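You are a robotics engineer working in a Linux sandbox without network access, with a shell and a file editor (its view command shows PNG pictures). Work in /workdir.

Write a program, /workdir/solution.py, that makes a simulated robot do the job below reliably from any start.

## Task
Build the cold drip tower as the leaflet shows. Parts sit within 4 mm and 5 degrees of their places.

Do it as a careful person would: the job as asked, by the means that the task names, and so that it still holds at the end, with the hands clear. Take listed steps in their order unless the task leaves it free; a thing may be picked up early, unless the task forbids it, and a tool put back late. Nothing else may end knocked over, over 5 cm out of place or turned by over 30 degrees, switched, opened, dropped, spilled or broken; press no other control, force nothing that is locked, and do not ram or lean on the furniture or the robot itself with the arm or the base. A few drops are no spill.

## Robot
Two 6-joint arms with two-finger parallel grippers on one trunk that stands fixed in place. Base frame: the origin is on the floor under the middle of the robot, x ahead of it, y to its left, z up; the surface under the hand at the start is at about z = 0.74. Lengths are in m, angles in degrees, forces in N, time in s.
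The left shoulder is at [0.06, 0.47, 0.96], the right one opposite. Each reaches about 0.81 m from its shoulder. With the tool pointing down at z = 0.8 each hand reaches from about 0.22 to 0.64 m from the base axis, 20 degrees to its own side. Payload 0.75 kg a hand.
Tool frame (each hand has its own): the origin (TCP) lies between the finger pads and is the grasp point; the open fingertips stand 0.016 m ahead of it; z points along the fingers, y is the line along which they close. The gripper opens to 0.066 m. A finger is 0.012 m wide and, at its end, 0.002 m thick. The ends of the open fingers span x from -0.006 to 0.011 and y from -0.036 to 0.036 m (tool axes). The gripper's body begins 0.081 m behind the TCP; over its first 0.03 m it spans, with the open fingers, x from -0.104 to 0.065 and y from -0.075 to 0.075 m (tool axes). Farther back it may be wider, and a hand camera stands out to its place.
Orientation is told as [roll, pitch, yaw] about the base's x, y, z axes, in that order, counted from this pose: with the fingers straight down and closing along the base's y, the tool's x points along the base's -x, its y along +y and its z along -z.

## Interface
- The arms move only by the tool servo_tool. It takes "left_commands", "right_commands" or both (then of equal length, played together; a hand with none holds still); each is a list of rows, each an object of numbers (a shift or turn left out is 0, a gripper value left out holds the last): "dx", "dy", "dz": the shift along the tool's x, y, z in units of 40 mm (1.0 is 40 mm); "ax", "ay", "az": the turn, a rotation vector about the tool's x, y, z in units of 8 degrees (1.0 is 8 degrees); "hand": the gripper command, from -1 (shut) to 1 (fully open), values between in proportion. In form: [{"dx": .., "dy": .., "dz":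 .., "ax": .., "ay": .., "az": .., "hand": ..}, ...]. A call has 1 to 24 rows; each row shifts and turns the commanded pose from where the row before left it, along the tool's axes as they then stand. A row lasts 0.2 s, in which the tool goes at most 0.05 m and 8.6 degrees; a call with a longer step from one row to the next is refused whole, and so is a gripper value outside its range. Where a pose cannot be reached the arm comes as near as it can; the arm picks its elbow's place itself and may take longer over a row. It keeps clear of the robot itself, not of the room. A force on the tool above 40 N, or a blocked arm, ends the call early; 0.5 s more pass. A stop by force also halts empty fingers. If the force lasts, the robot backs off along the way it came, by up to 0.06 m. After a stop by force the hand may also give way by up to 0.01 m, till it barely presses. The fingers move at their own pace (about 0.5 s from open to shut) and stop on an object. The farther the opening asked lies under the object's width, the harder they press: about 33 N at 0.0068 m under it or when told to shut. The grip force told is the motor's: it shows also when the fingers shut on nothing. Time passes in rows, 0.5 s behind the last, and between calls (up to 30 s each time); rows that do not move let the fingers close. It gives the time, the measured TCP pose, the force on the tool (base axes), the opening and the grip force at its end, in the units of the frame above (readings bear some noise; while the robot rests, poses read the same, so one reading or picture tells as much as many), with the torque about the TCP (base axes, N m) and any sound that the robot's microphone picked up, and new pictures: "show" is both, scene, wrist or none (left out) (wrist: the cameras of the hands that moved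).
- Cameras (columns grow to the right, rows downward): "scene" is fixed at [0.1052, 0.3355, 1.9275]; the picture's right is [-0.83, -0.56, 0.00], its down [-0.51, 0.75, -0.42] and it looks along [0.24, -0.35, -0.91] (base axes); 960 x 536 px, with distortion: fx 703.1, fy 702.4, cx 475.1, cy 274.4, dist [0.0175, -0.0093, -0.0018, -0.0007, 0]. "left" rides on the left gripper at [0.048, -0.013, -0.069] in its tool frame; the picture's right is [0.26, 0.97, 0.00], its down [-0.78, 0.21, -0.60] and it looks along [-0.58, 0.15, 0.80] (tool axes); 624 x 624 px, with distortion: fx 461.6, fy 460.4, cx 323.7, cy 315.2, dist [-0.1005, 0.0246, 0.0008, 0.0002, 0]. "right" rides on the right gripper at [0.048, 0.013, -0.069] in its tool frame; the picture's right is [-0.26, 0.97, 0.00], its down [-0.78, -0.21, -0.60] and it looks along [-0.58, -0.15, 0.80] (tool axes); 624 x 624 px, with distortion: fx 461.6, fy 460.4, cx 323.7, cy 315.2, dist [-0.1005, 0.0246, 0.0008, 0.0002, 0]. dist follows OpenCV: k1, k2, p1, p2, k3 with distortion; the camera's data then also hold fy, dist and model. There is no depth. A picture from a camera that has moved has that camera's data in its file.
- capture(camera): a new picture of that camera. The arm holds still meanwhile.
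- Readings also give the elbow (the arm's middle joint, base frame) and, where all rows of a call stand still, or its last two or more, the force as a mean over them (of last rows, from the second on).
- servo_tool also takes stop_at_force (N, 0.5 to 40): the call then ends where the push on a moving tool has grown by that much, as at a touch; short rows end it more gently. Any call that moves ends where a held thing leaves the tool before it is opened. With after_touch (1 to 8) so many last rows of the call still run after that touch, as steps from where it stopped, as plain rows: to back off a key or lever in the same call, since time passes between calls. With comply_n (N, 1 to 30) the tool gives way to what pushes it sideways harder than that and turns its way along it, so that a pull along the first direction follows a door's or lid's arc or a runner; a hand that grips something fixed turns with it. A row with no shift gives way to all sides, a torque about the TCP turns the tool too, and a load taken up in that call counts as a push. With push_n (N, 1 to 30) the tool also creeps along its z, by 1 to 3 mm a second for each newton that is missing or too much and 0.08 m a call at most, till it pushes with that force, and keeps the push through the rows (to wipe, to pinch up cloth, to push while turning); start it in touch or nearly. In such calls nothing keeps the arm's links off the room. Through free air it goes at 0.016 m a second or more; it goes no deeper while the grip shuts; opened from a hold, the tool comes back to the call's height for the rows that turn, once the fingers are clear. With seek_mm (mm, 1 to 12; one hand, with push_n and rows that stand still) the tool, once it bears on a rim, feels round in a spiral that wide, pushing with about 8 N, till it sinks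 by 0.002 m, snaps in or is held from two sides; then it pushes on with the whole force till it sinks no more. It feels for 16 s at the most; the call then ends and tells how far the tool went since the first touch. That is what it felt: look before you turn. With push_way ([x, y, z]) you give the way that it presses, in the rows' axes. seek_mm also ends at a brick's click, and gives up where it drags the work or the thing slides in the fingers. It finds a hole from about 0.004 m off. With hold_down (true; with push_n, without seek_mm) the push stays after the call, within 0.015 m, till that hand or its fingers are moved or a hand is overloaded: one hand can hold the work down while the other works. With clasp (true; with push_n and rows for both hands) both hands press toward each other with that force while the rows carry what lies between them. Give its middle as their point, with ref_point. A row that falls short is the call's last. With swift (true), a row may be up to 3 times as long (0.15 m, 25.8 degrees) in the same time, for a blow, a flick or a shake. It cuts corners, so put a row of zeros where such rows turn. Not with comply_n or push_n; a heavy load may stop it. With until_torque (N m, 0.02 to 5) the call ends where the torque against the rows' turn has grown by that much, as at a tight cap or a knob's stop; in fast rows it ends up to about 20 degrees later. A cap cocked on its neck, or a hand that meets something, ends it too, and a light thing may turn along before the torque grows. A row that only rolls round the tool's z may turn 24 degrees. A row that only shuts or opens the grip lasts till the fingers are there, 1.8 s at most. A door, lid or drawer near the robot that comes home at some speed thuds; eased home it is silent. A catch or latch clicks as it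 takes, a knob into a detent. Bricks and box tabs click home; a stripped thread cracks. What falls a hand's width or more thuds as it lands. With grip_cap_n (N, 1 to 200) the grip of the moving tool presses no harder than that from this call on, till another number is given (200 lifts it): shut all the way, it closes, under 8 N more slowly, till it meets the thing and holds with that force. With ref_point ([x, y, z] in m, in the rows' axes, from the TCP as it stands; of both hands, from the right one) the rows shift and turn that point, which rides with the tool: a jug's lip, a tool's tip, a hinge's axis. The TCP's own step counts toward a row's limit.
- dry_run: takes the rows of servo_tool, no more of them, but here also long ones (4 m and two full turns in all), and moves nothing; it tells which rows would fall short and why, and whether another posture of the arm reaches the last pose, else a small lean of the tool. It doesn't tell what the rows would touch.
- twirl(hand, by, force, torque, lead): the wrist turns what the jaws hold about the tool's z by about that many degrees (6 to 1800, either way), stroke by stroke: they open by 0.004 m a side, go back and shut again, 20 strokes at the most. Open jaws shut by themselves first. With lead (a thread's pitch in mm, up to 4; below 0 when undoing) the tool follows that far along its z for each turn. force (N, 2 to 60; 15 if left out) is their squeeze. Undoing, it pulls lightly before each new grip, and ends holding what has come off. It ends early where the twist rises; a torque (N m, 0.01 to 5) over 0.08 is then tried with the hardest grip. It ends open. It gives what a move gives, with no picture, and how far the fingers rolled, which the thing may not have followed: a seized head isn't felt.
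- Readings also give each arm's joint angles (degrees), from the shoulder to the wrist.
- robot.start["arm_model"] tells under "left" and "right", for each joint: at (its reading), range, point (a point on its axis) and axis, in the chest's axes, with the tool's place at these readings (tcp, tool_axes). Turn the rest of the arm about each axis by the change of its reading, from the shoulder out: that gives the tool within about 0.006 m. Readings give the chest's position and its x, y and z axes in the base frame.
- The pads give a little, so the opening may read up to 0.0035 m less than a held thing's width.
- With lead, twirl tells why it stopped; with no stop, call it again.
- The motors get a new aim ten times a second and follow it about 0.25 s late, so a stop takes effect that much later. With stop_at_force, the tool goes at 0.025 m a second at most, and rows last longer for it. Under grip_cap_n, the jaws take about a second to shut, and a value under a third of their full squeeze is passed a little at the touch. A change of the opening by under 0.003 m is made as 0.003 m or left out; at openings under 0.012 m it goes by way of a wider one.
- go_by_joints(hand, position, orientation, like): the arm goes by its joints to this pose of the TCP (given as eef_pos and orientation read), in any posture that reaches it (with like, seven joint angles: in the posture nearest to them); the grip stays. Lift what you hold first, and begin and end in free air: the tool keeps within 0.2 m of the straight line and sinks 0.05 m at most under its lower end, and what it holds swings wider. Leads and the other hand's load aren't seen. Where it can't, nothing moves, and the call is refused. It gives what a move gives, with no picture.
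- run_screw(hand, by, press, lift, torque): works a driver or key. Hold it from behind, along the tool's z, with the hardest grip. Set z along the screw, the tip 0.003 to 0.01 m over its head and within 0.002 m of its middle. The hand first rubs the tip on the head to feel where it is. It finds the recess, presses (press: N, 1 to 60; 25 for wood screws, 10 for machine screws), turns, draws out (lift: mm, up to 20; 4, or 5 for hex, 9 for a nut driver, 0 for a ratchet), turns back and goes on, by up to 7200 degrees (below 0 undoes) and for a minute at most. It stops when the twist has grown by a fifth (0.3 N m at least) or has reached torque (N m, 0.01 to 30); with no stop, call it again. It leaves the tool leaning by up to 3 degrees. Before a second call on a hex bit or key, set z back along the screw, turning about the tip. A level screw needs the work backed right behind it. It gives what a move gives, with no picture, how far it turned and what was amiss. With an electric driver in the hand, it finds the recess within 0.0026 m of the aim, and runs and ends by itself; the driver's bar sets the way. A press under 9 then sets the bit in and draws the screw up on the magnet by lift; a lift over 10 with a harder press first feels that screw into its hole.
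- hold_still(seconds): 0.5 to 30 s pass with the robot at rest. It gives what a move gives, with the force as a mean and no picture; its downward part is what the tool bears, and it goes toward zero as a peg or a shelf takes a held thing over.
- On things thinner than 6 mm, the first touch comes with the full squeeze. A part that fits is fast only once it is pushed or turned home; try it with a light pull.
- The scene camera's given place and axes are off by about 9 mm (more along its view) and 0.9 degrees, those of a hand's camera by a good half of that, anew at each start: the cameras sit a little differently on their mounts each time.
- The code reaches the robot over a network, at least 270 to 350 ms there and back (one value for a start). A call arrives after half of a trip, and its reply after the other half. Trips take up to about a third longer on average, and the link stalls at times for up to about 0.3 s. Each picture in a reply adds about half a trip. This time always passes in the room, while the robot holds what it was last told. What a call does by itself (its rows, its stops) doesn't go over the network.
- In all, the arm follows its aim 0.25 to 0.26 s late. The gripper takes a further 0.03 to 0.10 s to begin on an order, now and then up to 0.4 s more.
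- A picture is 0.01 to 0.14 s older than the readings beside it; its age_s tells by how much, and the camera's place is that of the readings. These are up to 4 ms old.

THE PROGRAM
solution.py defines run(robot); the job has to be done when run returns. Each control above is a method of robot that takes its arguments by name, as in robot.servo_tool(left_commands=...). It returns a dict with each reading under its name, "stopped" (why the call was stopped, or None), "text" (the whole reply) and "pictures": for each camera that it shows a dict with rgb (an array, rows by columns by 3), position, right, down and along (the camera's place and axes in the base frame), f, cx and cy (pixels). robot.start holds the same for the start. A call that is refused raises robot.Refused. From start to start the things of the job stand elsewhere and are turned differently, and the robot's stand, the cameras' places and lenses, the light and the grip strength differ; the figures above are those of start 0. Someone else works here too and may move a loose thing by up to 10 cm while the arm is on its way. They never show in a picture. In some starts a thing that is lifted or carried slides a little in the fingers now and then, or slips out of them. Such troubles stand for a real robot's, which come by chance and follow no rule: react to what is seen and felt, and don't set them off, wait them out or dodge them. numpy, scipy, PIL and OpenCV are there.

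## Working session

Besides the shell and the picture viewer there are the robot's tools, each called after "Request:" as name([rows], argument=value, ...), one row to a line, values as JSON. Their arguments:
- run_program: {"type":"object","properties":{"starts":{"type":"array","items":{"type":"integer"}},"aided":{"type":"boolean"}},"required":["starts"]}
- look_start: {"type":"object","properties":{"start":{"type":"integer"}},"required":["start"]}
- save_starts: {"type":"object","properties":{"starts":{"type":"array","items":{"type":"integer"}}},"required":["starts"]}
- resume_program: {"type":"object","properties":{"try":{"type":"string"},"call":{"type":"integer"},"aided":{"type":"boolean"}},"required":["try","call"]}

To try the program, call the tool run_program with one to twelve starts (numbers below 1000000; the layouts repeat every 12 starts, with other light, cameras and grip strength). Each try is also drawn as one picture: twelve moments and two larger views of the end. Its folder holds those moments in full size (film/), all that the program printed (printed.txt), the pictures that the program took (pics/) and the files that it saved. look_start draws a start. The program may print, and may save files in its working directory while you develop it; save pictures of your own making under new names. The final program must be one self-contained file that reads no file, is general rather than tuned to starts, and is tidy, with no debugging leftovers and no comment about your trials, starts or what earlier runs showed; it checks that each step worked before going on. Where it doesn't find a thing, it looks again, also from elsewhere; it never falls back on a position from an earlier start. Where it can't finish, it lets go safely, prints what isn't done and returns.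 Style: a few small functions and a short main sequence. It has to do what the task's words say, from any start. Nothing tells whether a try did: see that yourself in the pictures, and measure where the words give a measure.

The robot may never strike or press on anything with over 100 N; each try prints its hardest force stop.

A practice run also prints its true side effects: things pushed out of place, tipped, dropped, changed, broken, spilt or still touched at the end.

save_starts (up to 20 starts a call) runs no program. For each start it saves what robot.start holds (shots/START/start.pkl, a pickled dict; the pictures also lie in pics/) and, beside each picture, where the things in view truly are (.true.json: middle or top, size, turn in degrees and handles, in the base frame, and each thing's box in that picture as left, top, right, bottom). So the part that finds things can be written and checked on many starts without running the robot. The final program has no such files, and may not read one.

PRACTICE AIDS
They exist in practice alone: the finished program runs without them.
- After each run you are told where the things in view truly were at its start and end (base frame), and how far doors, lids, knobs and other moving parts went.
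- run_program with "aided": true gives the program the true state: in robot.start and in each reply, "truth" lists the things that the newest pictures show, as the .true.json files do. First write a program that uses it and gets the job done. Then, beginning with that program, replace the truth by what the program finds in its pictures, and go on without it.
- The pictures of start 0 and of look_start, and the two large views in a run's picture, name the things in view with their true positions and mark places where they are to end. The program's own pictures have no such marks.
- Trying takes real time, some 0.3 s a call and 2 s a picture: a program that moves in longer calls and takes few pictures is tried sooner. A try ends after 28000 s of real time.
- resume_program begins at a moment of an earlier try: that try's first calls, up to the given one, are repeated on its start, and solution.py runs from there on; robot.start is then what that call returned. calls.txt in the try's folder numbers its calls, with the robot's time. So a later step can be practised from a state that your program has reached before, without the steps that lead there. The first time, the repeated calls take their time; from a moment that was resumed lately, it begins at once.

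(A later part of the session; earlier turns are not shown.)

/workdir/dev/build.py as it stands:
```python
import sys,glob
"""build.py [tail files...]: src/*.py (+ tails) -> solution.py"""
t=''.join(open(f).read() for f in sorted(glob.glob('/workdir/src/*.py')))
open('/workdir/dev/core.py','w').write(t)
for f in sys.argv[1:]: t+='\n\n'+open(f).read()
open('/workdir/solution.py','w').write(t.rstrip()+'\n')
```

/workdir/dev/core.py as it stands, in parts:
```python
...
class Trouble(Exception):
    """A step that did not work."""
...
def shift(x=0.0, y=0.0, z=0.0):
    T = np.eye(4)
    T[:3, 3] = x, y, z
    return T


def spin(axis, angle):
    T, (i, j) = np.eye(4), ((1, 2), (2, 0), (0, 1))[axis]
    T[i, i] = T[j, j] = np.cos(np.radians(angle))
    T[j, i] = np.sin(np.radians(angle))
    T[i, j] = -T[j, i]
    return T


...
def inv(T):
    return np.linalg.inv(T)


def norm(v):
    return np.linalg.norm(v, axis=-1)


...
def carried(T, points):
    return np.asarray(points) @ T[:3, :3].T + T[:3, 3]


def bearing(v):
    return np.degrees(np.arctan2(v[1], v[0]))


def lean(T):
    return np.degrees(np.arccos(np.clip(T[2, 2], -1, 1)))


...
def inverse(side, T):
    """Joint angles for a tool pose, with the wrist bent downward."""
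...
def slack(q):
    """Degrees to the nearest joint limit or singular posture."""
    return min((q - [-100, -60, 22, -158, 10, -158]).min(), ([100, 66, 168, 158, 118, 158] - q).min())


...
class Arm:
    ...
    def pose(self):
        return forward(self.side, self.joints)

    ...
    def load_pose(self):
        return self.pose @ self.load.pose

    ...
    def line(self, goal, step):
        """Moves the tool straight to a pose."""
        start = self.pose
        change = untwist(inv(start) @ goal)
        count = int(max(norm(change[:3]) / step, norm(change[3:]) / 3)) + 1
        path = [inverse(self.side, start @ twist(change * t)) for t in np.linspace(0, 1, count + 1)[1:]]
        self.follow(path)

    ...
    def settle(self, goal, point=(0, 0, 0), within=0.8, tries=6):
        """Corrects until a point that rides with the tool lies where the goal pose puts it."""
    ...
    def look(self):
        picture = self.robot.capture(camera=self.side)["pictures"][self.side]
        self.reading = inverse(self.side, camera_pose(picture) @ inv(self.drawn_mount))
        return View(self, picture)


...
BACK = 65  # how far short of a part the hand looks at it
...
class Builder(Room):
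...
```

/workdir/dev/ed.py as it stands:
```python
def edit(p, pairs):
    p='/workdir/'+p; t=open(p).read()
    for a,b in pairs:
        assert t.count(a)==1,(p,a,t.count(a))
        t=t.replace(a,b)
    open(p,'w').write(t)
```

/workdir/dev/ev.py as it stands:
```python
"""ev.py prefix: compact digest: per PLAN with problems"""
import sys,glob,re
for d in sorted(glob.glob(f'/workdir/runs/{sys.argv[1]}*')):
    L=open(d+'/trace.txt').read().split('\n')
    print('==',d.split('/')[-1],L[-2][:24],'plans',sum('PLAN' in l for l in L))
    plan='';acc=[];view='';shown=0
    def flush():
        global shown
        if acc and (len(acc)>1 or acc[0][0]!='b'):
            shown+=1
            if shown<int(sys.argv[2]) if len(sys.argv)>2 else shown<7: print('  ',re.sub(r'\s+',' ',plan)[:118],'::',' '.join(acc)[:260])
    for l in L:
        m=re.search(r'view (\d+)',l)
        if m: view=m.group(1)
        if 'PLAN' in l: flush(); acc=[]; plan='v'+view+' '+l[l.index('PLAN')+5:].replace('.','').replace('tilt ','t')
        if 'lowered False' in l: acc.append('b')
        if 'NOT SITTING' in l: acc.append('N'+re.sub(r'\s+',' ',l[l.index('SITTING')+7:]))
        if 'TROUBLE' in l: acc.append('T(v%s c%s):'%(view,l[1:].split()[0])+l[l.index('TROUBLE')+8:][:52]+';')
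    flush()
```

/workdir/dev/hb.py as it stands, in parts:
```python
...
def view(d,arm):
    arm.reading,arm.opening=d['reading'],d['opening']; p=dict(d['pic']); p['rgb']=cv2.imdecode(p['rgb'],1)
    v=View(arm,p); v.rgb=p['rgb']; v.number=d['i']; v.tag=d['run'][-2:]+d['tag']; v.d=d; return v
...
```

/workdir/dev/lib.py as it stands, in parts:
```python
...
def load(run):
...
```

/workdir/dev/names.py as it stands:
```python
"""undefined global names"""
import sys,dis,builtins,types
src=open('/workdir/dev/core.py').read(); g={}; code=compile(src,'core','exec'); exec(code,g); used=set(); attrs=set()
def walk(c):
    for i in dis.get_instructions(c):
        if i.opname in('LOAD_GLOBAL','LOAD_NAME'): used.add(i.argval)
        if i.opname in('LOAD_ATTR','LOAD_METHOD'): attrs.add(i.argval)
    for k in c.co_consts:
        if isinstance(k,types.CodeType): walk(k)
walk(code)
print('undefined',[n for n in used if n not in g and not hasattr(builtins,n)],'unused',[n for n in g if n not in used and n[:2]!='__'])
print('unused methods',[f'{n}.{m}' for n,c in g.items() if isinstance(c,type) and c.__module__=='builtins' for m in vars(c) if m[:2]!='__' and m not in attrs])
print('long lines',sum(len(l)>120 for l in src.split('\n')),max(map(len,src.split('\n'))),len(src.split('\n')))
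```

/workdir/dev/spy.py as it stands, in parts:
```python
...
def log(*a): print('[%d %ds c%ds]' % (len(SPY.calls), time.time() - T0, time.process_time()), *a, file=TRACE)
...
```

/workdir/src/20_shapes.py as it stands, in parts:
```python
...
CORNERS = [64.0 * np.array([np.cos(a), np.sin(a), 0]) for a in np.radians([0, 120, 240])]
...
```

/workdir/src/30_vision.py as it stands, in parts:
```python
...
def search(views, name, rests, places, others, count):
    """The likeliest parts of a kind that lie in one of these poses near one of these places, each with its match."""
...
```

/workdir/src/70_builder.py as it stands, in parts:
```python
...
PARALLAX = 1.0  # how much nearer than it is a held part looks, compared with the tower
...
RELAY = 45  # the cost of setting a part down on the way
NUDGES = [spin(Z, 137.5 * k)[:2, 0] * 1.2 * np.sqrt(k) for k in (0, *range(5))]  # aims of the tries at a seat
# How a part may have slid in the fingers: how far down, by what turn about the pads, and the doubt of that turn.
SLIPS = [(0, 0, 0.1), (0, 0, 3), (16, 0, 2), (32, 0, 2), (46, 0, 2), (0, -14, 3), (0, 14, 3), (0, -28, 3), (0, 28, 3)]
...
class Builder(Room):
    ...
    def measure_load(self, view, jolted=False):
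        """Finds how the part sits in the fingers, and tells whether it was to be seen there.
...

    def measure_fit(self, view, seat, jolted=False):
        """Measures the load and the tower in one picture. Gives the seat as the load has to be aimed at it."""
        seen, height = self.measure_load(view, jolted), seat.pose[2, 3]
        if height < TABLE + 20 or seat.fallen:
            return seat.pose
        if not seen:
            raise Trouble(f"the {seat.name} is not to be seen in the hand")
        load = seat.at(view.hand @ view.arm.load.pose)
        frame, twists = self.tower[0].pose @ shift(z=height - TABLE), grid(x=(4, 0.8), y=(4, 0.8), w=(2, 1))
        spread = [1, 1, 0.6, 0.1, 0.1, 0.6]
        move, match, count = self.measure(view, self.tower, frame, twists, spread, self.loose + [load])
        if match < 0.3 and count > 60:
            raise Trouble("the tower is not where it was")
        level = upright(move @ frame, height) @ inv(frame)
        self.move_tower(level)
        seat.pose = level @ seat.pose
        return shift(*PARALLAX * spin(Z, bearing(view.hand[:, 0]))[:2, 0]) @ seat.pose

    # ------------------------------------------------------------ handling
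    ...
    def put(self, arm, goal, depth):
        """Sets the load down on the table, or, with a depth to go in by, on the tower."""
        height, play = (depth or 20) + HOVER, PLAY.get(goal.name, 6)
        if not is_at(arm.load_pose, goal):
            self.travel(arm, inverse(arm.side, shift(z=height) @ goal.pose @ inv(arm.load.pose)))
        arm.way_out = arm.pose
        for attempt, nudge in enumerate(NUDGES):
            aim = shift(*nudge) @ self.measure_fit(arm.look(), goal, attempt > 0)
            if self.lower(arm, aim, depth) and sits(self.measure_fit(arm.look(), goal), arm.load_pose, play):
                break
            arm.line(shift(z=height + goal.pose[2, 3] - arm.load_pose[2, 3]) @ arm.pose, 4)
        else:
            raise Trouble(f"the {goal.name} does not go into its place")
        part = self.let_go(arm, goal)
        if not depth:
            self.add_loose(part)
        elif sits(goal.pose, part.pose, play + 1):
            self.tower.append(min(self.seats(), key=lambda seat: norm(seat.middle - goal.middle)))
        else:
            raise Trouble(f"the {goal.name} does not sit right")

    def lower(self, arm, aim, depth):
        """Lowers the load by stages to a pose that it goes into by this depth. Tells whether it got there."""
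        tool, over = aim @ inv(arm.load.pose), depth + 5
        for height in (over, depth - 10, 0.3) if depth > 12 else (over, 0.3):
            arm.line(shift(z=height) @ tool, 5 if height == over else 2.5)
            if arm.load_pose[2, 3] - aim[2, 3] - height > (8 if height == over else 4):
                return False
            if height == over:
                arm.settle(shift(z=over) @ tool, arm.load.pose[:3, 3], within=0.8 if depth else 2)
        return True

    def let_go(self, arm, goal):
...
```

View /workdir/v/a.png

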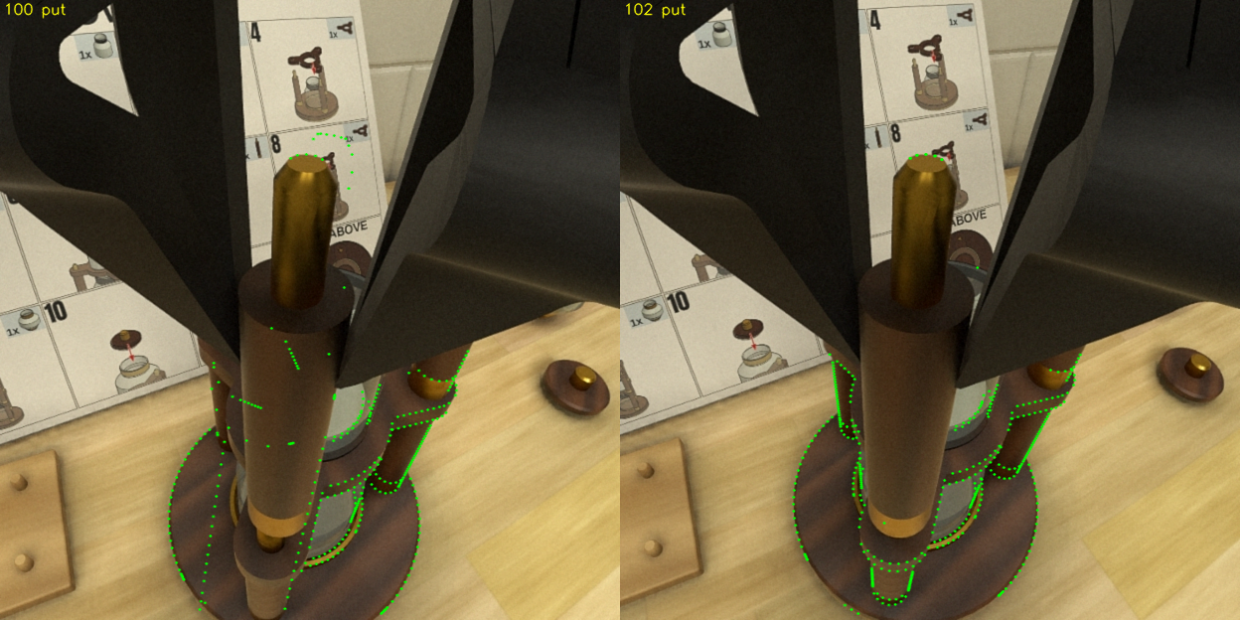

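```bash
cd /workdir; sed -n '/PLAN right tilt 20 lid/,$p' runs/023_start73/trace.txt | awk '!/measure_load/ || (++k<=2) {print} !/measure_load/{k=0}' | cut -c1-130 | head -32; python3 - <<'E'
import glob,re,collections,numpy as np
np.set_printoptions(precision=1,suppress=True,linewidth=200)
R=collections.defaultdict(list);B=collections.Counter();N=collections.Counter();P=collections.defaultdict(list)
for f in sorted(glob.glob('runs/02[013]*/trace.txt')+glob.glob('runs/01[89]*/trace.txt')):
    key=None;st=0
    for l in open(f):
        if 'PLAN' in l:
            m=re.search(r'-> (\w+) \[([^\]]*)\]',l); key=(m.group(1),int(float(m.group(2).split()[2]))) if 'final' in l else None; fst=True; st=0
        if 'FREE HAND' in l: key=None
        if not key: continue
        if 'lowered' in l:
            if fst: N[key]+=1; B[key]+='False' in l
            fst=False; st=1 if 'True' in l else 0
        elif ('sits' in l or 'SITTING' in l) and st:
            v=np.array(re.search(r'\[([^\]]*)\]\s*$',l).group(1).split(),float)
            (R if st==1 else P)[key].append(v[:3]); st=2 if st==1 and 'sits' in l else 0
for k in sorted(R,key=lambda k:k[1]):
    a,p=np.array(R[k]),np.array(P[k]); print(k,'first blocked %d/%d'%(B[k],N[k]),'in hand',a.mean(0),a.std(0),'released',p.mean(0),p.std(0))
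E
```

```text
[500 1967s c428s] PLAN right tilt 20 lid [ 513. -406.  740.] hd -15 -> lid [ 401.  -67. 1056.] hd 55 final
[505 1974s c429s]   view 130 measure_part lid [-1.4 -0.   2.   0.  -0.2  0. ] match 0.88 n 69
[507 1977s c429s]   view 131 measure_part lid [ 0.1  0.3  0.4  0.1 -0.1  0. ] match 0.87 n 68
[509 1979s c429s]     grip 16.6 force 26.7
[512 1983s c430s]   view 132 measure_load lid [ 0.8 -0.1 -0.7  0.  -0.  -0. ] match 1.00 n 40
[512 1983s c430s]   view 132 measure_load lid [ 0.8 -0.1 -0.7  0.1 -0.3 -0. ] match 1.00 n 40
[516 1991s c431s]   view 133 measure_tower flask [-0.9  0.7  0.7 -0.  -0.2 -0.4] match 0.59 n 252
[521 1997s c431s]   lowered False [ 0.3  0.5  4.8 -0.1 -0.5  0.2] F [10.9, 13.9, 7.6]
[523 2001s c432s]   view 134 measure_load lid [-0. -0.  0. -0. -0.  0.] match 0.97 n 40
[523 2001s c432s]   view 134 measure_load lid [ 0.  -0.   0.  -0.  -0.2  0. ] match 0.97 n 40
[523 2002s c432s]   view 134 measure_tower flask [ 0.3 -0.2  0.8 -0.  -0.2  0. ] match 0.60 n 252
[529 2009s c432s]   lowered False [-0.4 -0.4  7.6 -0.2 -1.  -0. ] F [12.0, 13.3, 8.1]
[531 2013s c433s]   view 135 measure_load lid [ 0.  0. -0. -0. -0.  0.] match 0.97 n 40
[531 2013s c433s]   view 135 measure_load lid [ 0.  -0.  -0.  -0.  -0.1  0. ] match 0.97 n 40
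[531 2013s c433s]   view 135 measure_tower flask [-0.1 -0.1  0.5  0.  -0.2 -0.2] match 0.58 n 246
[539 2021s c433s]   lowered False [ 1.1  0.6  7.   0.1 -1.   0.2] F [12.7, 12.7, 8.9]
[541 2024s c434s]   view 136 measure_load lid [ 0. -0.  0. -0. -0.  0.] match 0.93 n 40
[541 2024s c434s]   view 136 measure_load lid [ 0.  -0.   0.  -0.1 -0.1  0. ] match 0.93 n 40
[541 2025s c434s]   view 136 measure_tower flask [ 0.1  0.2  0.6 -0.  -0.2  0.1] match 0.62 n 247
[546 2032s c434s]   lowered True [ 1.6  1.4  2.3  0.2 -0.5  0. ] F [11.5, 14.7, 6.9]
[547 2034s c435s]   view 137 measure_load lid [ 0.  0. -0.  0. -0. -0.] match 1.00 n 40
[547 2034s c435s]   view 137 measure_load lid [ 0.   0.  -0.   0.  -0.3 -0. ] match 1.00 n 40
[547 2034s c436s]   view 137 measure_tower flask [-0.3 -0.3  0.2  0.  -0.1 -0.3] match 0.52 n 233
[547 2034s c436s]   sits 3 [ 0.4 -0.   2.1  0.1 -0.4  0.4]
[551 2042s c436s]   view 138 measure_part lid [ 0.2 -0.2  0.3  0.  -0.  -0. ] match 0.85 n 58
[551 2042s c436s]   sits 4 [-0.  -0.3  0.3 -0.  -0.  -0. ]
[551 2042s c436s] FREE HAND
[553 2045s c436s] END
('carafe', 762) first blocked 1/35 in hand [0.2 0.2 1.3] [1.3 0.6 0.7] released [-0.6  0.1  0.6] [0.6 0.7 0.5]
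('pillar', 762) first blocked 9/105 in hand [ 0.6 -0.1  1.3] [0.8 0.5 0.9] released [-0.6 -0.1  0.5] [1.1 0.5 0.9]
('shelf', 862) first blocked 2/34 in hand [-0.7 -0.2  1. ] [0.7 0.6 0.7] released [ 0.4 -0.1  0.5] [0.4 0.4 0.3]
('chamber', 862) first blocked 0/32 in hand [ 0.9 -0.   1. ] [1.1 0.4 0.8] released [-0.6 -0.   0.8] [0.8 0.6 0.3]
('pillar', 874) first blocked 7/98 in hand [ 1.1 -0.1  1.5] [1.2 0.7 0.8] released [-0.2  0.1  0.5] [1.5 0.8 0.8]
('filter', 880) first blocked 1/31 in hand [ 1.6 -0.2  1.8] [0.9 0.7 1. ] released [ 0.7 -0.2  0.5] [0.6 0.7 0.4]
('shelf', 974) first blocked 0/32 in hand [-0.6  0.   1.3] [0.6 0.4 0.9] released [0.4 0.  0.3] [0.5 0.3 0.2]
('flask', 974) first blocked 1/32 in hand [0.8 0.1 0.7] [0.5 0.5 0.6] released [-0.3  0.1  0.3] [0.6 0.4 0.3]
('lid', 1056) first blocked 2/32 in hand [ 1.1 -0.   1.5] [0.6 0.5 1. ] released [0.3 0.1 0.4] [0.5 0.5 0.2]
```

```bash
cd /workdir; for s in 73 75; do sed -n '1,/PLAN/p' runs/023_start$s/trace.txt | grep -v CAL | cut -c1-150 | awk '{print}' | head -40; done; grep -l 'not to be seen:' runs/02[13]*/trace.txt runs/019*/trace.txt
```

```text
[47 403s c62s] AT SEAT 1 ['carafe', 'pillar', 'pillar', 'pillar', 'pillar', 'pillar', 'pillar', 'shelf', 'shelf', 'chamber', 'filter', 'flask', 'lid']
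[51 762s c122s]   close look shelf [242. 279. 740.] 0.21 1
[55 768s c122s]   close look filter [ 334. -371.  740.] 0.60 1
[57 772s c122s]   close look lid [ 513. -406.  740.] 0.67 1
[59 776s c122s]   close look chamber [209. -41. 740.] 0.56 1
[63 783s c123s]   close look shelf [253. 118. 740.] 0.75 1
[65 786s c123s]   close look pillar [391. 284. 752.] 0.59 1
[67 789s c123s]   close look pillar [443. 224. 752.] 0.76 1
[69 791s c123s]   close look pillar [447. 279. 752.] 0.71 1
[71 793s c123s]   close look pillar [387. 228. 752.] 0.70 1
[71 793s c123s] FOUND False missing ['shelf'] base [404. -67. 740.]; leaflet [525. -72. 740.]; pillar [384. 173. 752.]; carafe [ 221. -266.  740.]; fl
[71 793s c123s] FOUND True missing ['shelf'] base [404. -67. 740.]; leaflet [525. -72. 740.]; pillar [384. 173. 752.]; carafe [ 221. -266.  740.]; fla
[71 793s c123s] TROUBLE not to be seen: shelf
[71 793s c123s] FREE HAND
[104 879s c143s]   close look shelf [240. 279. 740.] 0.63 1
[106 882s c143s]   close look pillar [443. 261. 740.] 0.05 1
[108 884s c144s]   close look pillar [382. 154. 752.] 0.09 1
[110 886s c144s]   close look pillar [379. 155. 740.] 0.10 1
[110 886s c144s] FOUND False missing ['pillar'] base [404. -67. 740.]; leaflet [525. -72. 740.]; pillar [384. 173. 752.]; carafe [ 221. -266.  740.]; 
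[114 1207s c336s]   close look pillar [ 163. -296.  751.] LYING 90 -90 0.01 1
[114 1207s c336s] FOUND True missing ['pillar'] base [404. -67. 740.]; leaflet [525. -72. 740.]; pillar [384. 173. 752.]; carafe [ 221. -266.  740.]; 
[114 1207s c336s] TROUBLE not to be seen: pillar
[114 1207s c336s] FREE HAND
[147 1269s c346s]   close look pillar [443. 224. 752.] 0.77 1
[147 1269s c346s] FOUND True missing [] base [404. -67. 740.]; leaflet [525. -72. 740.]; pillar [384. 173. 752.]; carafe [ 221. -266.  740.]; flask [ 
[147 1270s c347s] PLAN right tilt 0 carafe [ 221. -266.  740.] hd 0 -> carafe [404. -67. 762.] hd 55 final
[51 370s c67s] AT SEAT 1 ['carafe', 'pillar', 'pillar', 'pillar', 'pillar', 'pillar', 'pillar', 'shelf', 'shelf', 'chamber', 'filter', 'flask', 'lid']
[56 717s c122s]   close look pillar [538. 303. 752.] 0.66 1
[62 726s c122s]   close look lid [ 469. -252.  740.] 0.62 1
[66 733s c122s]   close look filter [310.  43. 740.] 0.59 1
[68 737s c123s]   close look pillar [592. 244. 752.] 0.74 1
[70 739s c123s]   close look pillar [590. 188. 752.] 0.79 1
[78 752s c123s]   close look flask [ 569. -313.  740.] 0.78 1
[85 761s c124s]   close look pillar [536. 247. 752.] 0.68 1
[87 764s c124s]   close look shelf [334. 411. 740.] 0.26 1
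[89 767s c124s]   close look pillar [533. 191. 752.] 0.73 1
[91 770s c124s]   close look pillar [594. 300. 752.] 0.78 1
[93 773s c124s]   close look shelf [342. 235. 740.] 0.84 1
[93 773s c124s] FOUND False missing ['shelf'] base [495.  23. 740.]; leaflet [634.  38. 740.]; carafe [ 328. -100.  740.]; chamber [ 311. -289.  740.]
[93 773s c124s] FOUND True missing ['shelf'] base [495.  23. 740.]; leaflet [634.  38. 740.]; carafe [ 328. -100.  740.]; chamber [ 311. -289.  740.];
[93 773s c124s] TROUBLE not to be seen: shelf
[93 773s c124s] FREE HAND
[129 857s c136s]   close look shelf [330. 414. 740.] 0.85 1
[129 857s c136s] FOUND True missing [] base [495.  23. 740.]; leaflet [634.  38. 740.]; carafe [ 328. -100.  740.]; chamber [ 311. -289.  740.]; pilla
[129 861s c137s] PLAN left tilt 20 carafe [ 328. -100.  740.] hd -60 -> carafe [495.  23. 762.] hd -43 final
runs/023_start70/trace.txt
runs/023_start73/trace.txt
runs/023_start75/trace.txt
runs/019_start49/trace.txt
```

```bash
cd /workdir; python3 - <<'E'
import sys; sys.path.insert(0,'dev')
from ed import edit
edit('src/70_builder.py',[
('''NUDGES = [spin(Z, 137.5 * k)[:2, 0] * 1.2 * np.sqrt(k) for k in (0, *range(5))]  # aims of the tries at a seat
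''','''NUDGES = [(0, 0), (0, 0), (2, 0), (-2, 0), (3, 1.5), (1, -2)]  # how far beyond and beside a seat each attempt aims
'''),
('''    def measure_fit(self, view, seat, jolted=False):
        """Measures the load and the tower in one picture. Gives the seat as the load has to be aimed at it."""
        seen, height = self.measure_load(view, jolted), seat.pose[2, 3]
''','''    def measure_fit(self, view, seat, attempt=0):
        """Measures the load and the tower in one picture. Gives the seat as the load has to be aimed at it."""
        seen, height = self.measure_load(view, jolted=attempt > 0), seat.pose[2, 3]
'''),
('''        return shift(*PARALLAX * spin(Z, bearing(view.hand[:, 0]))[:2, 0]) @ seat.pose
''','''        beyond, beside = NUDGES[attempt]
        return shift(*carried(spin(Z, bearing(-view.hand[:, 0])), [beyond - PARALLAX, beside, 0])) @ seat.pose
'''),
('''        for attempt, nudge in enumerate(NUDGES):
            aim = shift(*nudge) @ self.measure_fit(arm.look(), goal, attempt > 0)
''','''        for attempt in range(len(NUDGES)):
            aim = self.measure_fit(arm.look(), goal, attempt)
'''),
('''        for height in (over, depth - 10, 0.3) if depth > 12 else (over, 0.3):
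            arm.line(shift(z=height) @ tool, 5 if height == over else 2.5)
            if arm.load_pose[2, 3] - aim[2, 3] - height > (8 if height == over else 4):
                return False
            if height == over:
                arm.settle(shift(z=over) @ tool, arm.load.pose[:3, 3], within=0.8 if depth else 2)
        return True
''','''        if depth and slack(inverse(arm.side, tool @ shift(z=-BACK))) < -1:
            raise Trouble(f"the hand could not draw back from the {arm.load.name}")

        def reaches(height, step, allowance):
            arm.line(shift(z=height) @ tool, step)
            return arm.load_pose[2, 3] - aim[2, 3] - height < allowance

        if not reaches(over, 5, 8):
            return False
        arm.settle(shift(z=over) @ tool, arm.load.pose[:3, 3], within=0.8 if depth else 2)
        if depth > 12 and (not reaches(depth - 8, 2.5, 4) or self.snagged(arm)):
            return False
        return reaches(0.3, 2.5, 4)

    def snagged(self, arm):
        """Whether a shelf has landed on a pin. It then tips in the fingers before the arm feels it, and would jam."""
        return arm.load.name == "shelf" and self.measure_load(arm.look(), jolted=True) and lean(arm.load_pose) > 2.5
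'''),
])
E
python3 dev/build.py dev/spy.py; python3 dev/names.py; cat dev/inject.py | head -50; grep -h 'lowered True' runs/023*/trace.txt | wc -l; python3 - <<'E'
import glob,re,numpy as np
L=[]
for f in glob.glob('/workdir/runs/02[13]*/trace.txt'):
    sh=False
    for l in open(f):
        if 'PLAN' in l: sh='-> shelf' in l and 'final' in l
        if sh and 'sits 6' in l:
            v=np.array(re.search(r'\[([^\]]*)\]\s*$',l).group(1).split(),float); L.append(np.hypot(v[3],v[4]))
print(len(L),np.sort(L)[-8:])
E
```

```text
undefined [] unused ['run']
unused methods []
long lines 0 120 1359
LAY = ["carafe", "chamber", "filter", "flask", "pillar"]
_survey = Builder.survey
def _lay(self, name, parts, pick, rng):
    best = (np.inf,)
    spots = self.spots(name, SIDES[name == "pillar":][:1], True)
    spots = [spots[i] for i in rng.permutation(len(spots))]
    for rank, g in enumerate(spots):
        if best[0] < 40 * rank: break
        for grasp, c in grasps(g):
            if not pick(180 - lean(grasp)): continue
            for arm in self.arms:
                a = min(((*self.reach(arm, p, grasp, approach_opening(name), RISE), p) for p in parts), key=first)
                if a[0] == np.inf: continue
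                b = self.reach(arm, g, grasp, approach_opening(name), 50)
                if a[0] + b[0] + 40 * rank < best[0]: best = (a[0] + b[0] + 40 * rank, arm, grasp, a, b[1])
    if best[0] == np.inf: log('INJECT cannot', name); return None
    _, arm, grasp, a, g = best
    a[2].pose = a[1].pose
    log('INJECT', where(g), 'tilt %.0f' % (180 - lean(grasp)))
    self.take(arm, a[2], grasp)
    self.put(arm, g, 0)
    return self.loose[-1]
def survey(self, views):
    _survey(self, views)
    if not LAY: return
    laid, rng = [], np.random.default_rng(int(self.arms[0].zero[3] * 1000) % 1000)
    names = [LAY[i] for i in rng.permutation(len(LAY))[:3]]; LAY.clear()
    for name in names:
        p = _lay(self, name, [p for p in self.loose if p.name == name], lambda t: 40 < t < 72, rng)
        if p: laid.append(_lay(self, name, [p], lambda t: 85 < t < 95, rng) or p)
    self.loose = [p for p in self.loose if p not in laid]
    raise Trouble("injected")
Builder.survey = survey
178
44 [0.31622777 0.36055513 0.36055513 0.4472136  0.5        0.5
 0.50990195 0.53851648]
```

```bash
cd /workdir; cat > dev/inject2.py <<'E'
_lower = Builder.lower
WRONG = {}
def lower(self, arm, aim, depth):
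    level = int(aim[2, 3] // 50)
    if arm.load.name == "shelf" and depth and level not in WRONG:
        WRONG[level] = 1
        tool = aim @ inv(arm.load.pose)
        near = min((carried(aim, c) for c in CORNERS), key=lambda p: norm(p - tool[:3, 3]))
        turn = 3.0 if level < 18 else -3.0
        aim = shift(*near) @ spin(Z, turn) @ shift(*-near) @ aim
        log('INJECT yaw', turn)
    return _lower(self, arm, aim, depth)
Builder.lower = lower
E
python3 dev/build.py dev/inject2.py dev/spy.py
```

```text
(no output)
```

Request:
run_program(starts=[70,10,8,75])

```text
start 70: the program ran to its end; ended at 1078 s after 524 calls; force stops 0; side effects: none; picture: runs/024_start70/film.png
truly, at the start (base frame, m): tower base middle [0.473, 0.031, 0.758], turned -96.0 degrees; walnut pillar middle [0.493, 0.399, 0.815], turned 90.0 degrees; walnut pillar middle [0.494, 0.343, 0.815], turned 90.0 degrees; walnut pillar middle [0.494, 0.287, 0.815], turned 90.0 degrees; walnut pillar middle [0.549, 0.4, 0.815], turned 90.0 degrees; walnut pillar middle [0.55, 0.344, 0.815], turned 90.0 degrees; walnut pillar middle [0.55, 0.288, 0.815], turned 90.0 degrees; walnut shelf middle [0.373, 0.223, 0.746], turned -85.0 degrees; walnut shelf middle [0.337, 0.398, 0.746], turned -162.0 degrees; glass carafe middle [0.303, -0.18, 0.782], turned 91.0 degrees; grounds chamber middle [0.409, -0.289, 0.778], turned 155.0 degrees; white filter middle [0.315, -0.3, 0.774], turned -174.0 degrees; water flask middle [0.437, -0.165, 0.785], turned 5.0 degrees; flask lid middle [0.299, -0.01, 0.755], turned 124.0 degrees; peg board middle [0.522, 0.344, 0.751], turned -90.0 degrees
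truly, at the end (base frame, m): tower base middle [0.473, 0.031, 0.758], turned -96.0 degrees; walnut pillar middle [0.435, -0.02, 0.825], turned 70.0 degrees; walnut pillar middle [0.436, -0.021, 0.937], turned 54.0 degrees; walnut pillar middle [0.536, 0.024, 0.825], turned 41.0 degrees; walnut pillar middle [0.536, 0.024, 0.937], turned 85.0 degrees; walnut pillar middle [0.448, 0.09, 0.937], turned 54.0 degrees; walnut pillar middle [0.447, 0.09, 0.825], turned 84.0 degrees; walnut shelf middle [0.489, 0.029, 0.868], turned -96.0 degrees; walnut shelf middle [0.467, 0.046, 0.98], turned 24.0 degrees; glass carafe middle [0.473, 0.032, 0.804], turned 55.0 degrees; grounds chamber middle [0.473, 0.031, 0.9], turned 119.0 degrees; white filter middle [0.473, 0.031, 0.914], turned 121.0 degrees; water flask middle [0.473, 0.031, 1.019], turned -77.0 degrees; flask lid middle [0.474, 0.031, 1.072], turned 178.0 degrees; roast sign middle [0.495, -0.565, 0.813], turned 0.0 degrees; black-labelled bean jar middle [0.415, -0.645, 0.775], turned -90.0 degrees
Setback: the hand could not draw back from the shelf.
The tower is built.

start 10: the program ran to its end; ended at 989 s after 504 calls; force stops 0; side effects: none; picture: runs/024_start10/film.png
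truly, at the start (base frame, m): tower base middle [0.473, 0.031, 0.758], turned -96.0 degrees; walnut pillar middle [0.493, 0.399, 0.815], turned 90.0 degrees; walnut pillar middle [0.494, 0.343, 0.815], turned 90.0 degrees; walnut pillar middle [0.494, 0.287, 0.815], turned 90.0 degrees; walnut pillar middle [0.549, 0.4, 0.815], turned 90.0 degrees; walnut pillar middle [0.55, 0.344, 0.815], turned 90.0 degrees; walnut pillar middle [0.55, 0.288, 0.815], turned 90.0 degrees; walnut shelf middle [0.373, 0.223, 0.746], turned -85.0 degrees; walnut shelf middle [0.337, 0.398, 0.746], turned -162.0 degrees; glass carafe middle [0.303, -0.18, 0.782], turned 91.0 degrees; grounds chamber middle [0.409, -0.289, 0.778], turned 155.0 degrees; white filter middle [0.315, -0.3, 0.774], turned -174.0 degrees; water flask middle [0.437, -0.165, 0.785], turned 5.0 degrees; flask lid middle [0.299, -0.01, 0.755], turned 124.0 degrees; peg board middle [0.522, 0.344, 0.751], turned -90.0 degrees; tower leaflet middle [0.709, 0.06, 0.873], turned -93.0 degrees
truly, at the end (base frame, m): tower base middle [0.473, 0.031, 0.758], turned -96.0 degrees; walnut pillar middle [0.435, -0.021, 0.825], turned 71.0 degrees; walnut pillar middle [0.436, -0.021, 0.937], turned 54.0 degrees; walnut pillar middle [0.536, 0.024, 0.825], turned 40.0 degrees; walnut pillar middle [0.536, 0.025, 0.937], turned 84.0 degrees; walnut pillar middle [0.448, 0.09, 0.937], turned 69.0 degrees; walnut pillar middle [0.447, 0.09, 0.825], turned 84.0 degrees; walnut shelf middle [0.463, 0.019, 0.868], turned 144.0 degrees; walnut shelf middle [0.467, 0.047, 0.98], turned 24.0 degrees; glass carafe middle [0.473, 0.031, 0.804], turned 55.0 degrees; grounds chamber middle [0.473, 0.032, 0.9], turned 119.0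 degrees; white filter middle [0.473, 0.032, 0.914], turned 121.0 degrees; water flask middle [0.474, 0.032, 1.019], turned -77.0 degrees; flask lid middle [0.473, 0.032, 1.072], turned 177.0 degrees; roast sign middle [0.495, -0.565, 0.813], turned 0.0 degrees; black-labelled bean jar middle [0.415, -0.645, 0.775], turned -90.0 degrees
Setback: the hand could not draw back from the shelf.
The tower is built.

start 8: the program ran to its end; ended at 1043 s after 513 calls; force stops 0; side effects: none; picture: runs/024_start8/film.png
truly, at the start (base frame, m): tower base middle [0.499, 0.026, 0.758], turned -104.0 degrees; walnut pillar middle [0.498, 0.405, 0.815], turned 73.0 degrees; walnut pillar middle [0.482, 0.351, 0.815], turned 73.0 degrees; walnut pillar middle [0.466, 0.298, 0.815], turned 73.0 degrees; walnut pillar middle [0.552, 0.389, 0.815], turned 73.0 degrees; walnut pillar middle [0.536, 0.335, 0.815], turned 73.0 degrees; walnut pillar middle [0.52, 0.282, 0.815], turned 73.0 degrees; walnut shelf middle [0.343, 0.231, 0.746], turned -85.0 degrees; walnut shelf middle [0.326, 0.404, 0.746], turned 9.0 degrees; glass carafe middle [0.396, -0.279, 0.782], turned 20.0 degrees; grounds chamber middle [0.3, -0.313, 0.778], turned 84.0 degrees; white filter middle [0.371, -0.123, 0.774], turned 22.0 degrees; water flask middle [0.312, -0.014, 0.785], turned 108.0 degrees; flask lid middle [0.573, -0.26, 0.755], turned 75.0 degrees; tower leaflet middle [0.717, 0.022, 0.873], turned -90.0 degrees; peg board middle [0.509, 0.343, 0.751], turned -107.0 degrees
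truly, at the end (base frame, m): tower base middle [0.499, 0.026, 0.758], turned -104.0 degrees; walnut pillar middle [0.454, -0.02, 0.825], turned 78.0 degrees; walnut pillar middle [0.481, 0.088, 0.825], turned 59.0 degrees; walnut pillar middle [0.561, 0.011, 0.937], turned 75.0 degrees; walnut pillar middle [0.481, 0.088, 0.937], turned 44.0 degrees; walnut pillar middle [0.454, -0.02, 0.937], turned 29.0 degrees; walnut shelf middle [0.488, 0.015, 0.868], turned 136.0 degrees; walnut shelf middle [0.495, 0.042, 0.98], turned 16.0 degrees; glass carafe middle [0.499, 0.026, 0.804], turned 80.0 degrees; grounds chamber middle [0.498, 0.026, 0.9], turned -169.0 degrees; white filter middle [0.498, 0.026, 0.914], turned -67.0 degrees; water flask middle [0.499, 0.027, 1.019], turned 154.0 degrees; flask lid middle [0.5, 0.027, 1.072], turned 150.0 degrees; roast sign middle [0.495, -0.565, 0.813], turned 0.0 degrees; black-labelled bean jar middle [0.415, -0.645, 0.775], turned -90.0 degrees; sign holder middle [0.495, -0.565, 0.751], turned 0.0 degrees
truly, parts that move: light switch rocker turns from -7 (shut) to 7 (open) degrees: 7 at the start, 7 to 7 on the way, 7 at the end
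The tower is built.

start 75: the program ran to its end; ended at 1022 s after 497 calls; force stops 0; side effects: none; picture: runs/024_start75/film.png
truly, at the start (base frame, m): tower base middle [0.484, 0.028, 0.758], turned -72.0 degrees; walnut pillar middle [0.528, 0.307, 0.815], turned 87.0 degrees; walnut pillar middle [0.525, 0.251, 0.815], turned 87.0 degrees; walnut pillar middle [0.522, 0.195, 0.815], turned 87.0 degrees; walnut pillar middle [0.584, 0.304, 0.815], turned 87.0 degrees; walnut pillar middle [0.581, 0.249, 0.815], turned 87.0 degrees; walnut pillar middle [0.578, 0.193, 0.815], turned 87.0 degrees; walnut shelf middle [0.347, 0.235, 0.746], turned -103.0 degrees; walnut shelf middle [0.335, 0.422, 0.746], turned -70.0 degrees; glass carafe middle [0.319, -0.096, 0.782], turned 3.0 degrees; grounds chamber middle [0.304, -0.286, 0.778], turned -31.0 degrees; white filter middle [0.3, 0.048, 0.774], turned -41.0 degrees; water flask middle [0.565, -0.305, 0.785], turned -178.0 degrees; flask lid middle [0.464, -0.246, 0.755], turned -54.0 degrees; tower leaflet middle [0.719, 0.045, 0.873], turned -90.0 degrees; door lever middle [0.764, 0.761, 1.021], turned to -0.0 degrees (shut 0.0, open 40.0)
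truly, at the end (base frame, m): tower base middle [0.484, 0.028, 0.758], turned -72.0 degrees; walnut pillar middle [0.545, 0.047, 0.825], turned 89.0 degrees; walnut pillar middle [0.436, 0.071, 0.825], turned 90.0 degrees; walnut pillar middle [0.545, 0.047, 0.937], turned 75.0 degrees; walnut pillar middle [0.471, -0.034, 0.825], turned 60.0 degrees; walnut pillar middle [0.471, -0.035, 0.937], turned 74.0 degrees; walnut pillar middle [0.436, 0.071, 0.937], turned 75.0 degrees; walnut shelf middle [0.48, 0.012, 0.868], turned 168.0 degrees; walnut shelf middle [0.48, 0.012, 0.98], turned 168.0 degrees; glass carafe middle [0.484, 0.028, 0.804], turned 20.0 degrees; grounds chamber middle [0.484, 0.028, 0.9], turned -118.0 degrees; white filter middle [0.485, 0.03, 0.914], turned 6.0 degrees; water flask middle [0.483, 0.028, 1.019], turned -70.0 degrees; flask lid middle [0.483, 0.028, 1.072], turned 53.0 degrees; roast sign middle [0.495, -0.565, 0.813], turned 0.0 degrees; black-labelled bean jar middle [0.415, -0.645, 0.775], turned -90.0 degrees
truly, parts that move: door lever turns from 0 (shut) to 40 (open) degrees: -0 at the start, -0 to -0 on the way, -0 at the end
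Setback: not to be seen: shelf.
The tower is built.
```

```bash
cd /workdir; for s in 70 10 8 75; do echo == $s; grep -A12 INJECT runs/024_start$s/trace.txt | grep -E 'INJECT|lowered|TROUBLE|measure_load' | awk '!/measure_load/{if(p)print p; p="";print} /measure_load/{ if(++k==2) p=$0 } /INJECT/{k=0}' | cut -c1-120; done; python3 dev/ev.py 024 9 | cut -c1-220
```

```text
== 70
[196 485s c137s] INJECT yaw 3.0
[199 491s c138s]   view 48 measure_load shelf [ 0.3  0.  -0.1  0.4 -7.9 -0.6] match 0.80 n 103
[199 491s c138s]   lowered False [-0.7 -3.5 22.9  0.1  8.3  3.8] F None
[201 495s c139s] TROUBLE the hand could not draw back from the shelf
[444 853s c186s] INJECT yaw -3.0
[448 858s c186s]   lowered False [-0.2  4.  24.4 -0.2  0.7 -3. ] F [14.8, -13.0, 5.8]
[450 862s c186s]   view 108 measure_load shelf [ 0.1 -0.  -0.2 -0.  -1.9  0. ] match 0.79 n 120
[456 875s c188s]   lowered True [-0.9  0.1  1.8  0.1  0.1 -0.2] F [16.0, -14.2, 4.4]
== 10
[185 483s c131s] INJECT yaw 3.0
[193 492s c132s]   view 47 measure_load shelf [ 0.1  0.1  0.1  0.4 -7.2 -0.4] match 0.79 n 106
[193 492s c132s]   lowered False [-1.5 -3.1 23.1  0.2  7.5  3.4] F None
[195 496s c132s] TROUBLE the hand could not draw back from the shelf
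[425 832s c177s] INJECT yaw -3.0
[427 836s c177s]   lowered False [-1.4  4.1 26.3 -0.2  0.8 -3.1] F [13.2, -13.9, 7.5]
[429 839s c178s]   view 106 measure_load shelf [-0.  -0.   0.1 -0.  -0.1 -0. ] match 0.84 n 117
[435 851s c179s]   lowered True [-1.1 -0.5  3.1 -0.2  0.4  0. ] F [13.8, -13.5, 3.1]
== 8
[224 550s c144s] INJECT yaw 3.0
[232 558s c144s]   view 53 measure_load shelf [ 0.1 -0.  -0.5  0.3 -3.2 -0.5] match 0.81 n 110
[232 558s c144s]   lowered False [-2.6 -5.  25.1  0.1  3.9  3.5] F None
[238 570s c145s]   lowered True [-1.1 -1.2  2.7 -0.1  0.3  0.1] F [2.8, -0.7, 4.2]
[430 857s c186s] INJECT yaw -3.0
[437 865s c186s]   lowered False [-0.6  3.2 25.3 -0.3  0.8 -2.8] F [16.2, -13.3, 7.1]
[439 868s c187s]   view 95 measure_load shelf [ 0.1 -0.  -0.2  0.2 -0.5  0. ] match 0.82 n 113
[445 880s c188s]   lowered True [-0.5 -1.3  2.1 -0.1  0.   0. ] F [15.6, -13.2, 3.6]
== 75
[244 573s c149s] INJECT yaw 3.0
[250 581s c150s]   view 70 measure_load shelf [ 0.2 -0.  -0.2 -0.1 -2.4 -0.2] match 0.79 n 111
[250 581s c150s]   lowered False [-2.1 -3.  24.6 -0.   3.1  3. ] F None
[260 594s c151s]   lowered True [-0.3 -0.1 -0.   0.   0.1 -0.1] F [5.2, -5.9, 5.7]
[415 831s c185s] INJECT yaw -3.0
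[422 839s c186s]   view 109 measure_load shelf [ 0.4 -0.1 -0.3 -0.3 -3.1 -0.2] match 0.79 n 106
[422 839s c186s]   lowered False [-1.3  2.6 24.2 -0.2  3.7 -2.8] F None
[430 855s c187s]   lowered True [-0.7  0.   0.2  0.1  0.1  0. ] F [10.7, -9.4, 1.4]
== 024_start10 [504 961s c196s] END plans 14
   v42 left t0 shelf [358 225 740] hd -55 -> shelf [474 33 862] hd -66 final :: b T(v48 c195):the hand could not draw back from the shelf;
== 024_start70 [524 990s c205s] END plans 14
   v43 left t0 shelf [358 224 740] hd -55 -> shelf [474 33 862] hd -66 final :: b T(v49 c201):the hand could not draw back from the shelf;
== 024_start75 [497 961s c203s] END plans 13
    :: T(v c84):not to be seen: shelf;
== 024_start8 [513 995s c205s] END plans 13
   v32 left t20 pillar [487 353 752] hd -45 -> pillar [462 -20 762] hd -43 final :: N 6 [ 1.2 0.6 4.2 0.7 -0.1 0.1] b b
   v57 right t30 chamber [ 308 -314 740] hd -60 -> chamber [506 27 862] hd 46 final :: b b b
   v104 right t54 lid [ 581 -260 740] hd -30 -> lid [ 506 29 1056] hd 46 final :: N 3 [ 0.9 0.7 4.8 0.1 -0.5 0.7]
```

```bash
cd /workdir; sed -n '/PLAN right tilt 30 chamber/,$p' runs/024_start8/trace.txt | awk '/PLAN/{n++} n<=1' | awk '!/measure_load/ || (++k<=2) {print} !/measure_load/{k=0}' | cut -c1-130 | head -32;  sed -n '/PLAN left tilt 20 pillar \[487/,$p' runs/024_start8/trace.txt | awk '/PLAN/{n++} n<=1' | awk '!/measure_load/ || (++k<=2) {print} !/measure_load/{k=0}' | cut -c1-130 | tail -n +6 | head -32
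```

```text
[243 578s c147s] PLAN right tilt 30 chamber [ 308. -314.  740.] hd -60 -> chamber [506.  27. 862.] hd 46 final
[249 586s c148s]   view 58 measure_part chamber [ 1.  -0.5  1.3 -0.2 -0.3 -0. ] match 0.75 n 114
[251 589s c148s]   view 59 measure_part chamber [-0.   0.1 -0.1 -0.1 -0.  -0. ] match 0.70 n 110
[253 591s c148s]     grip 57.0 force 33.4
[256 595s c149s]   view 60 measure_load chamber [ 0.6  0.2  0.1 -0.3  0.1  0.2] match 0.67 n 95
[256 596s c149s]   view 60 measure_load chamber [ 0.6  0.2  0.1 -0.3  0.1  0.2] match 0.67 n 95
[260 608s c151s]   view 61 measure_tower shelf [-0.3 -1.3  0.3 -0.  -0.   0.5] match 0.64 n 116
[268 617s c151s]   lowered False [ 1.3 -0.   5.6 -0.  -0.6  0.1] F [2.0, 1.9, 3.3]
[270 620s c152s]   view 62 measure_load chamber [ 0.  -0.  -0.1 -0.   0.   0. ] match 0.66 n 95
[270 621s c152s]   view 62 measure_load chamber [-0.1  0.3  0.1  0.2  0.1 -0.1] match 0.62 n 93
[270 622s c153s]   view 62 measure_tower shelf [-0.1 -0.   0.6 -0.  -0.   0.1] match 0.66 n 115
[278 630s c153s]   lowered False [ 2.2  0.1  4.4  0.1 -0.6  0.1] F [4.0, 4.1, 2.4]
[280 633s c153s]   view 63 measure_load chamber [-0. -0.  0. -0. -0.  0.] match 0.68 n 96
[280 634s c153s]   view 63 measure_load chamber [-0. -0.  0. -0. -0.  0.] match 0.67 n 96
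[280 634s c154s]   view 63 measure_tower shelf [-0.2  0.3  0.7  0.  -0.  -0. ] match 0.56 n 116
[288 642s c154s]   lowered False [ 5.1  0.8 12.2  0.2 -1.6  0. ] F [8.7, 9.2, 7.1]
[290 646s c154s]   view 64 measure_load chamber [ 0.  0. -0. -0. -0.  0.] match 0.68 n 96
[290 646s c154s]   view 64 measure_load chamber [ 0.   0.  -0.1  0.  -0.  -0. ] match 0.67 n 96
[290 647s c155s]   view 64 measure_tower shelf [ 0.  -0.3  0.5 -0.  -0.  -0.2] match 0.63 n 101
[298 656s c155s]   lowered True [ 1.4  0.5  2.7  0.1 -0.4  0.1] F [4.6, 5.0, 2.8]
[299 658s c155s]   view 65 measure_load chamber [ 0. -0. -0. -0.  0.  0.] match 0.61 n 94
[299 658s c156s]   view 65 measure_load chamber [ 0.  -0.  -0.1 -0.   0.   0. ] match 0.61 n 93
[299 659s c157s]   view 65 measure_tower shelf [-0.8 -0.5  0.6 -0.  -0.   0.1] match 0.58 n 124
[299 659s c157s]   sits 6 [ 0.4  0.3  2.6  0.2 -0.4 -0. ]
[303 665s c157s]   view 66 measure_part chamber [-0.8 -0.6  1.  -0.  -0.1  0. ] match 0.68 n 108
[303 665s c157s]   sits 7 [-1.   0.1  1.  -0.1 -0.   0. ]
[129 419s c126s]   view 35 measure_load pillar [ 0.5 -0.2 -0.4  0.6 -0.8 -0.2] match 0.82 n 99
[133 429s c128s]   view 36 measure_tower pillar [ 0.4  0.3  0.8 -0.  -0.  -0.1] match 0.57 n 206
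[142 437s c128s]   lowered True [ 0.5 -1.   4.1 -0.  -0.   0. ] F [2.8, -4.6, 2.3]
[143 439s c128s]   view 37 measure_load pillar [ 0.2 -0.  -0.4 -0.7 -0.   0.3] match 0.52 n 98
[143 439s c128s]   view 37 measure_load pillar [ 0.6 -0.2 -0.5 -0.3  0.8  0.1] match 0.51 n 99
[143 439s c129s]   view 37 measure_tower pillar [-0.6  0.2  1.1 -0.1  0.  -0. ] match 0.54 n 144
[143 439s c129s]   NOT SITTING 6 [ 1.2  0.6  4.2  0.7 -0.1  0.1]
[145 444s c129s]   view 38 measure_load pillar [ 0.6 -0.3 -0.6  0.2  0.  -0.1] match 0.60 n 99
[145 444s c129s]   view 38 measure_load pillar [ 0.5 -0.3 -0.3  0.3  0.7 -0.1] match 0.69 n 99
[145 445s c130s]   view 38 measure_tower pillar [ 0.1  0.3  0.4 -0.1 -0.   0. ] match 0.57 n 202
[153 453s c130s]   lowered False [ 4.4 -1.3 15.3 -0.2 -1.  -0.1] F [0.8, -1.0, 7.4]
[155 456s c130s]   view 39 measure_load pillar [ 0.1 -0.1 -0.4 -0.4  0.   0.2] match 0.59 n 99
[155 456s c130s]   view 39 measure_load pillar [-0.1 -0.   0.2 -0.2  1.5  0.1] match 0.76 n 96
[155 456s c131s]   view 39 measure_tower pillar [ 0.2 -0.1  0.5 -0.1 -0.  -0. ] match 0.58 n 198
[163 463s c131s]   lowered False [ 5.7  0.7 15.   0.2 -1.   0.1] F [-1.0, 1.7, 7.5]
[165 466s c131s]   view 40 measure_load pillar [ 0.6 -0.2 -1.2 -0.9  0.   0.3] match 0.60 n 93
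[165 466s c131s]   view 40 measure_load pillar [-0.1 -0.   0.1 -0.2  3.8  0.1] match 0.73 n 93
[165 466s c131s]   view 40 measure_tower pillar [-0.2 -0.   0.4 -0.1  0.   0.1] match 0.57 n 190
[174 475s c131s]   lowered True [ 0.3 -0.6  1.3 -0.1 -0.2 -0.2] F [2.1, -2.8, 6.1]
[175 476s c132s]   view 41 measure_load pillar [-0.  -0.   0.  -0.1  0.   0. ] match 0.63 n 93
[175 476s c132s]   view 41 measure_load pillar [-0.5  0.2  0.3 -0.4 -0.9  0.2] match 0.65 n 93
[175 477s c132s]   view 41 measure_tower pillar [-0.  -0.4  1.1 -0.   0.1 -0.2] match 0.60 n 143
[175 477s c132s]   sits 6 [-0.5 -0.3  1.2 -0.1 -0.2 -0. ]
[179 482s c133s]   view 42 measure_part pillar [-1.4  1.7  1.1 -0.   0.  -0. ] match 0.75 n 102
[179 482s c133s]   sits 7 [-2.2  0.2  1.1 -0.1 -0.  -0. ]
```

```bash
cd /workdir; python3 - <<'E'
import sys; sys.path.insert(0,'dev')
from ed import edit
edit('src/70_builder.py',[
('''        def reaches(height, step, allowance):
            arm.line(shift(z=height) @ tool, step)
            return arm.load_pose[2, 3] - aim[2, 3] - height < allowance

        if not reaches(over, 5, 8):
            return False
''','''        def sinks(height, limit, step=2.5):
            arm.line(shift(z=height) @ tool, step)
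            return arm.load_pose[2, 3] - aim[2, 3] < limit

        if not sinks(over, over + 8, 5):
            return False
'''),
('''(not reaches(depth - 8, 2.5, 4) or self.snagged(arm)):
            return False
        return reaches(0.3, 2.5, 4)
''','''(not sinks(depth - 8, depth - 3) or self.snagged(arm)):
            return False
        return sinks(0.3, 3.5) or sinks(-3, 4.3)  # the arm may trail its command
'''),
])
E
python3 dev/build.py dev/spy.py; python3 dev/names.py
```

```text
undefined [] unused ['run']
unused methods []
long lines 0 120 1359
```

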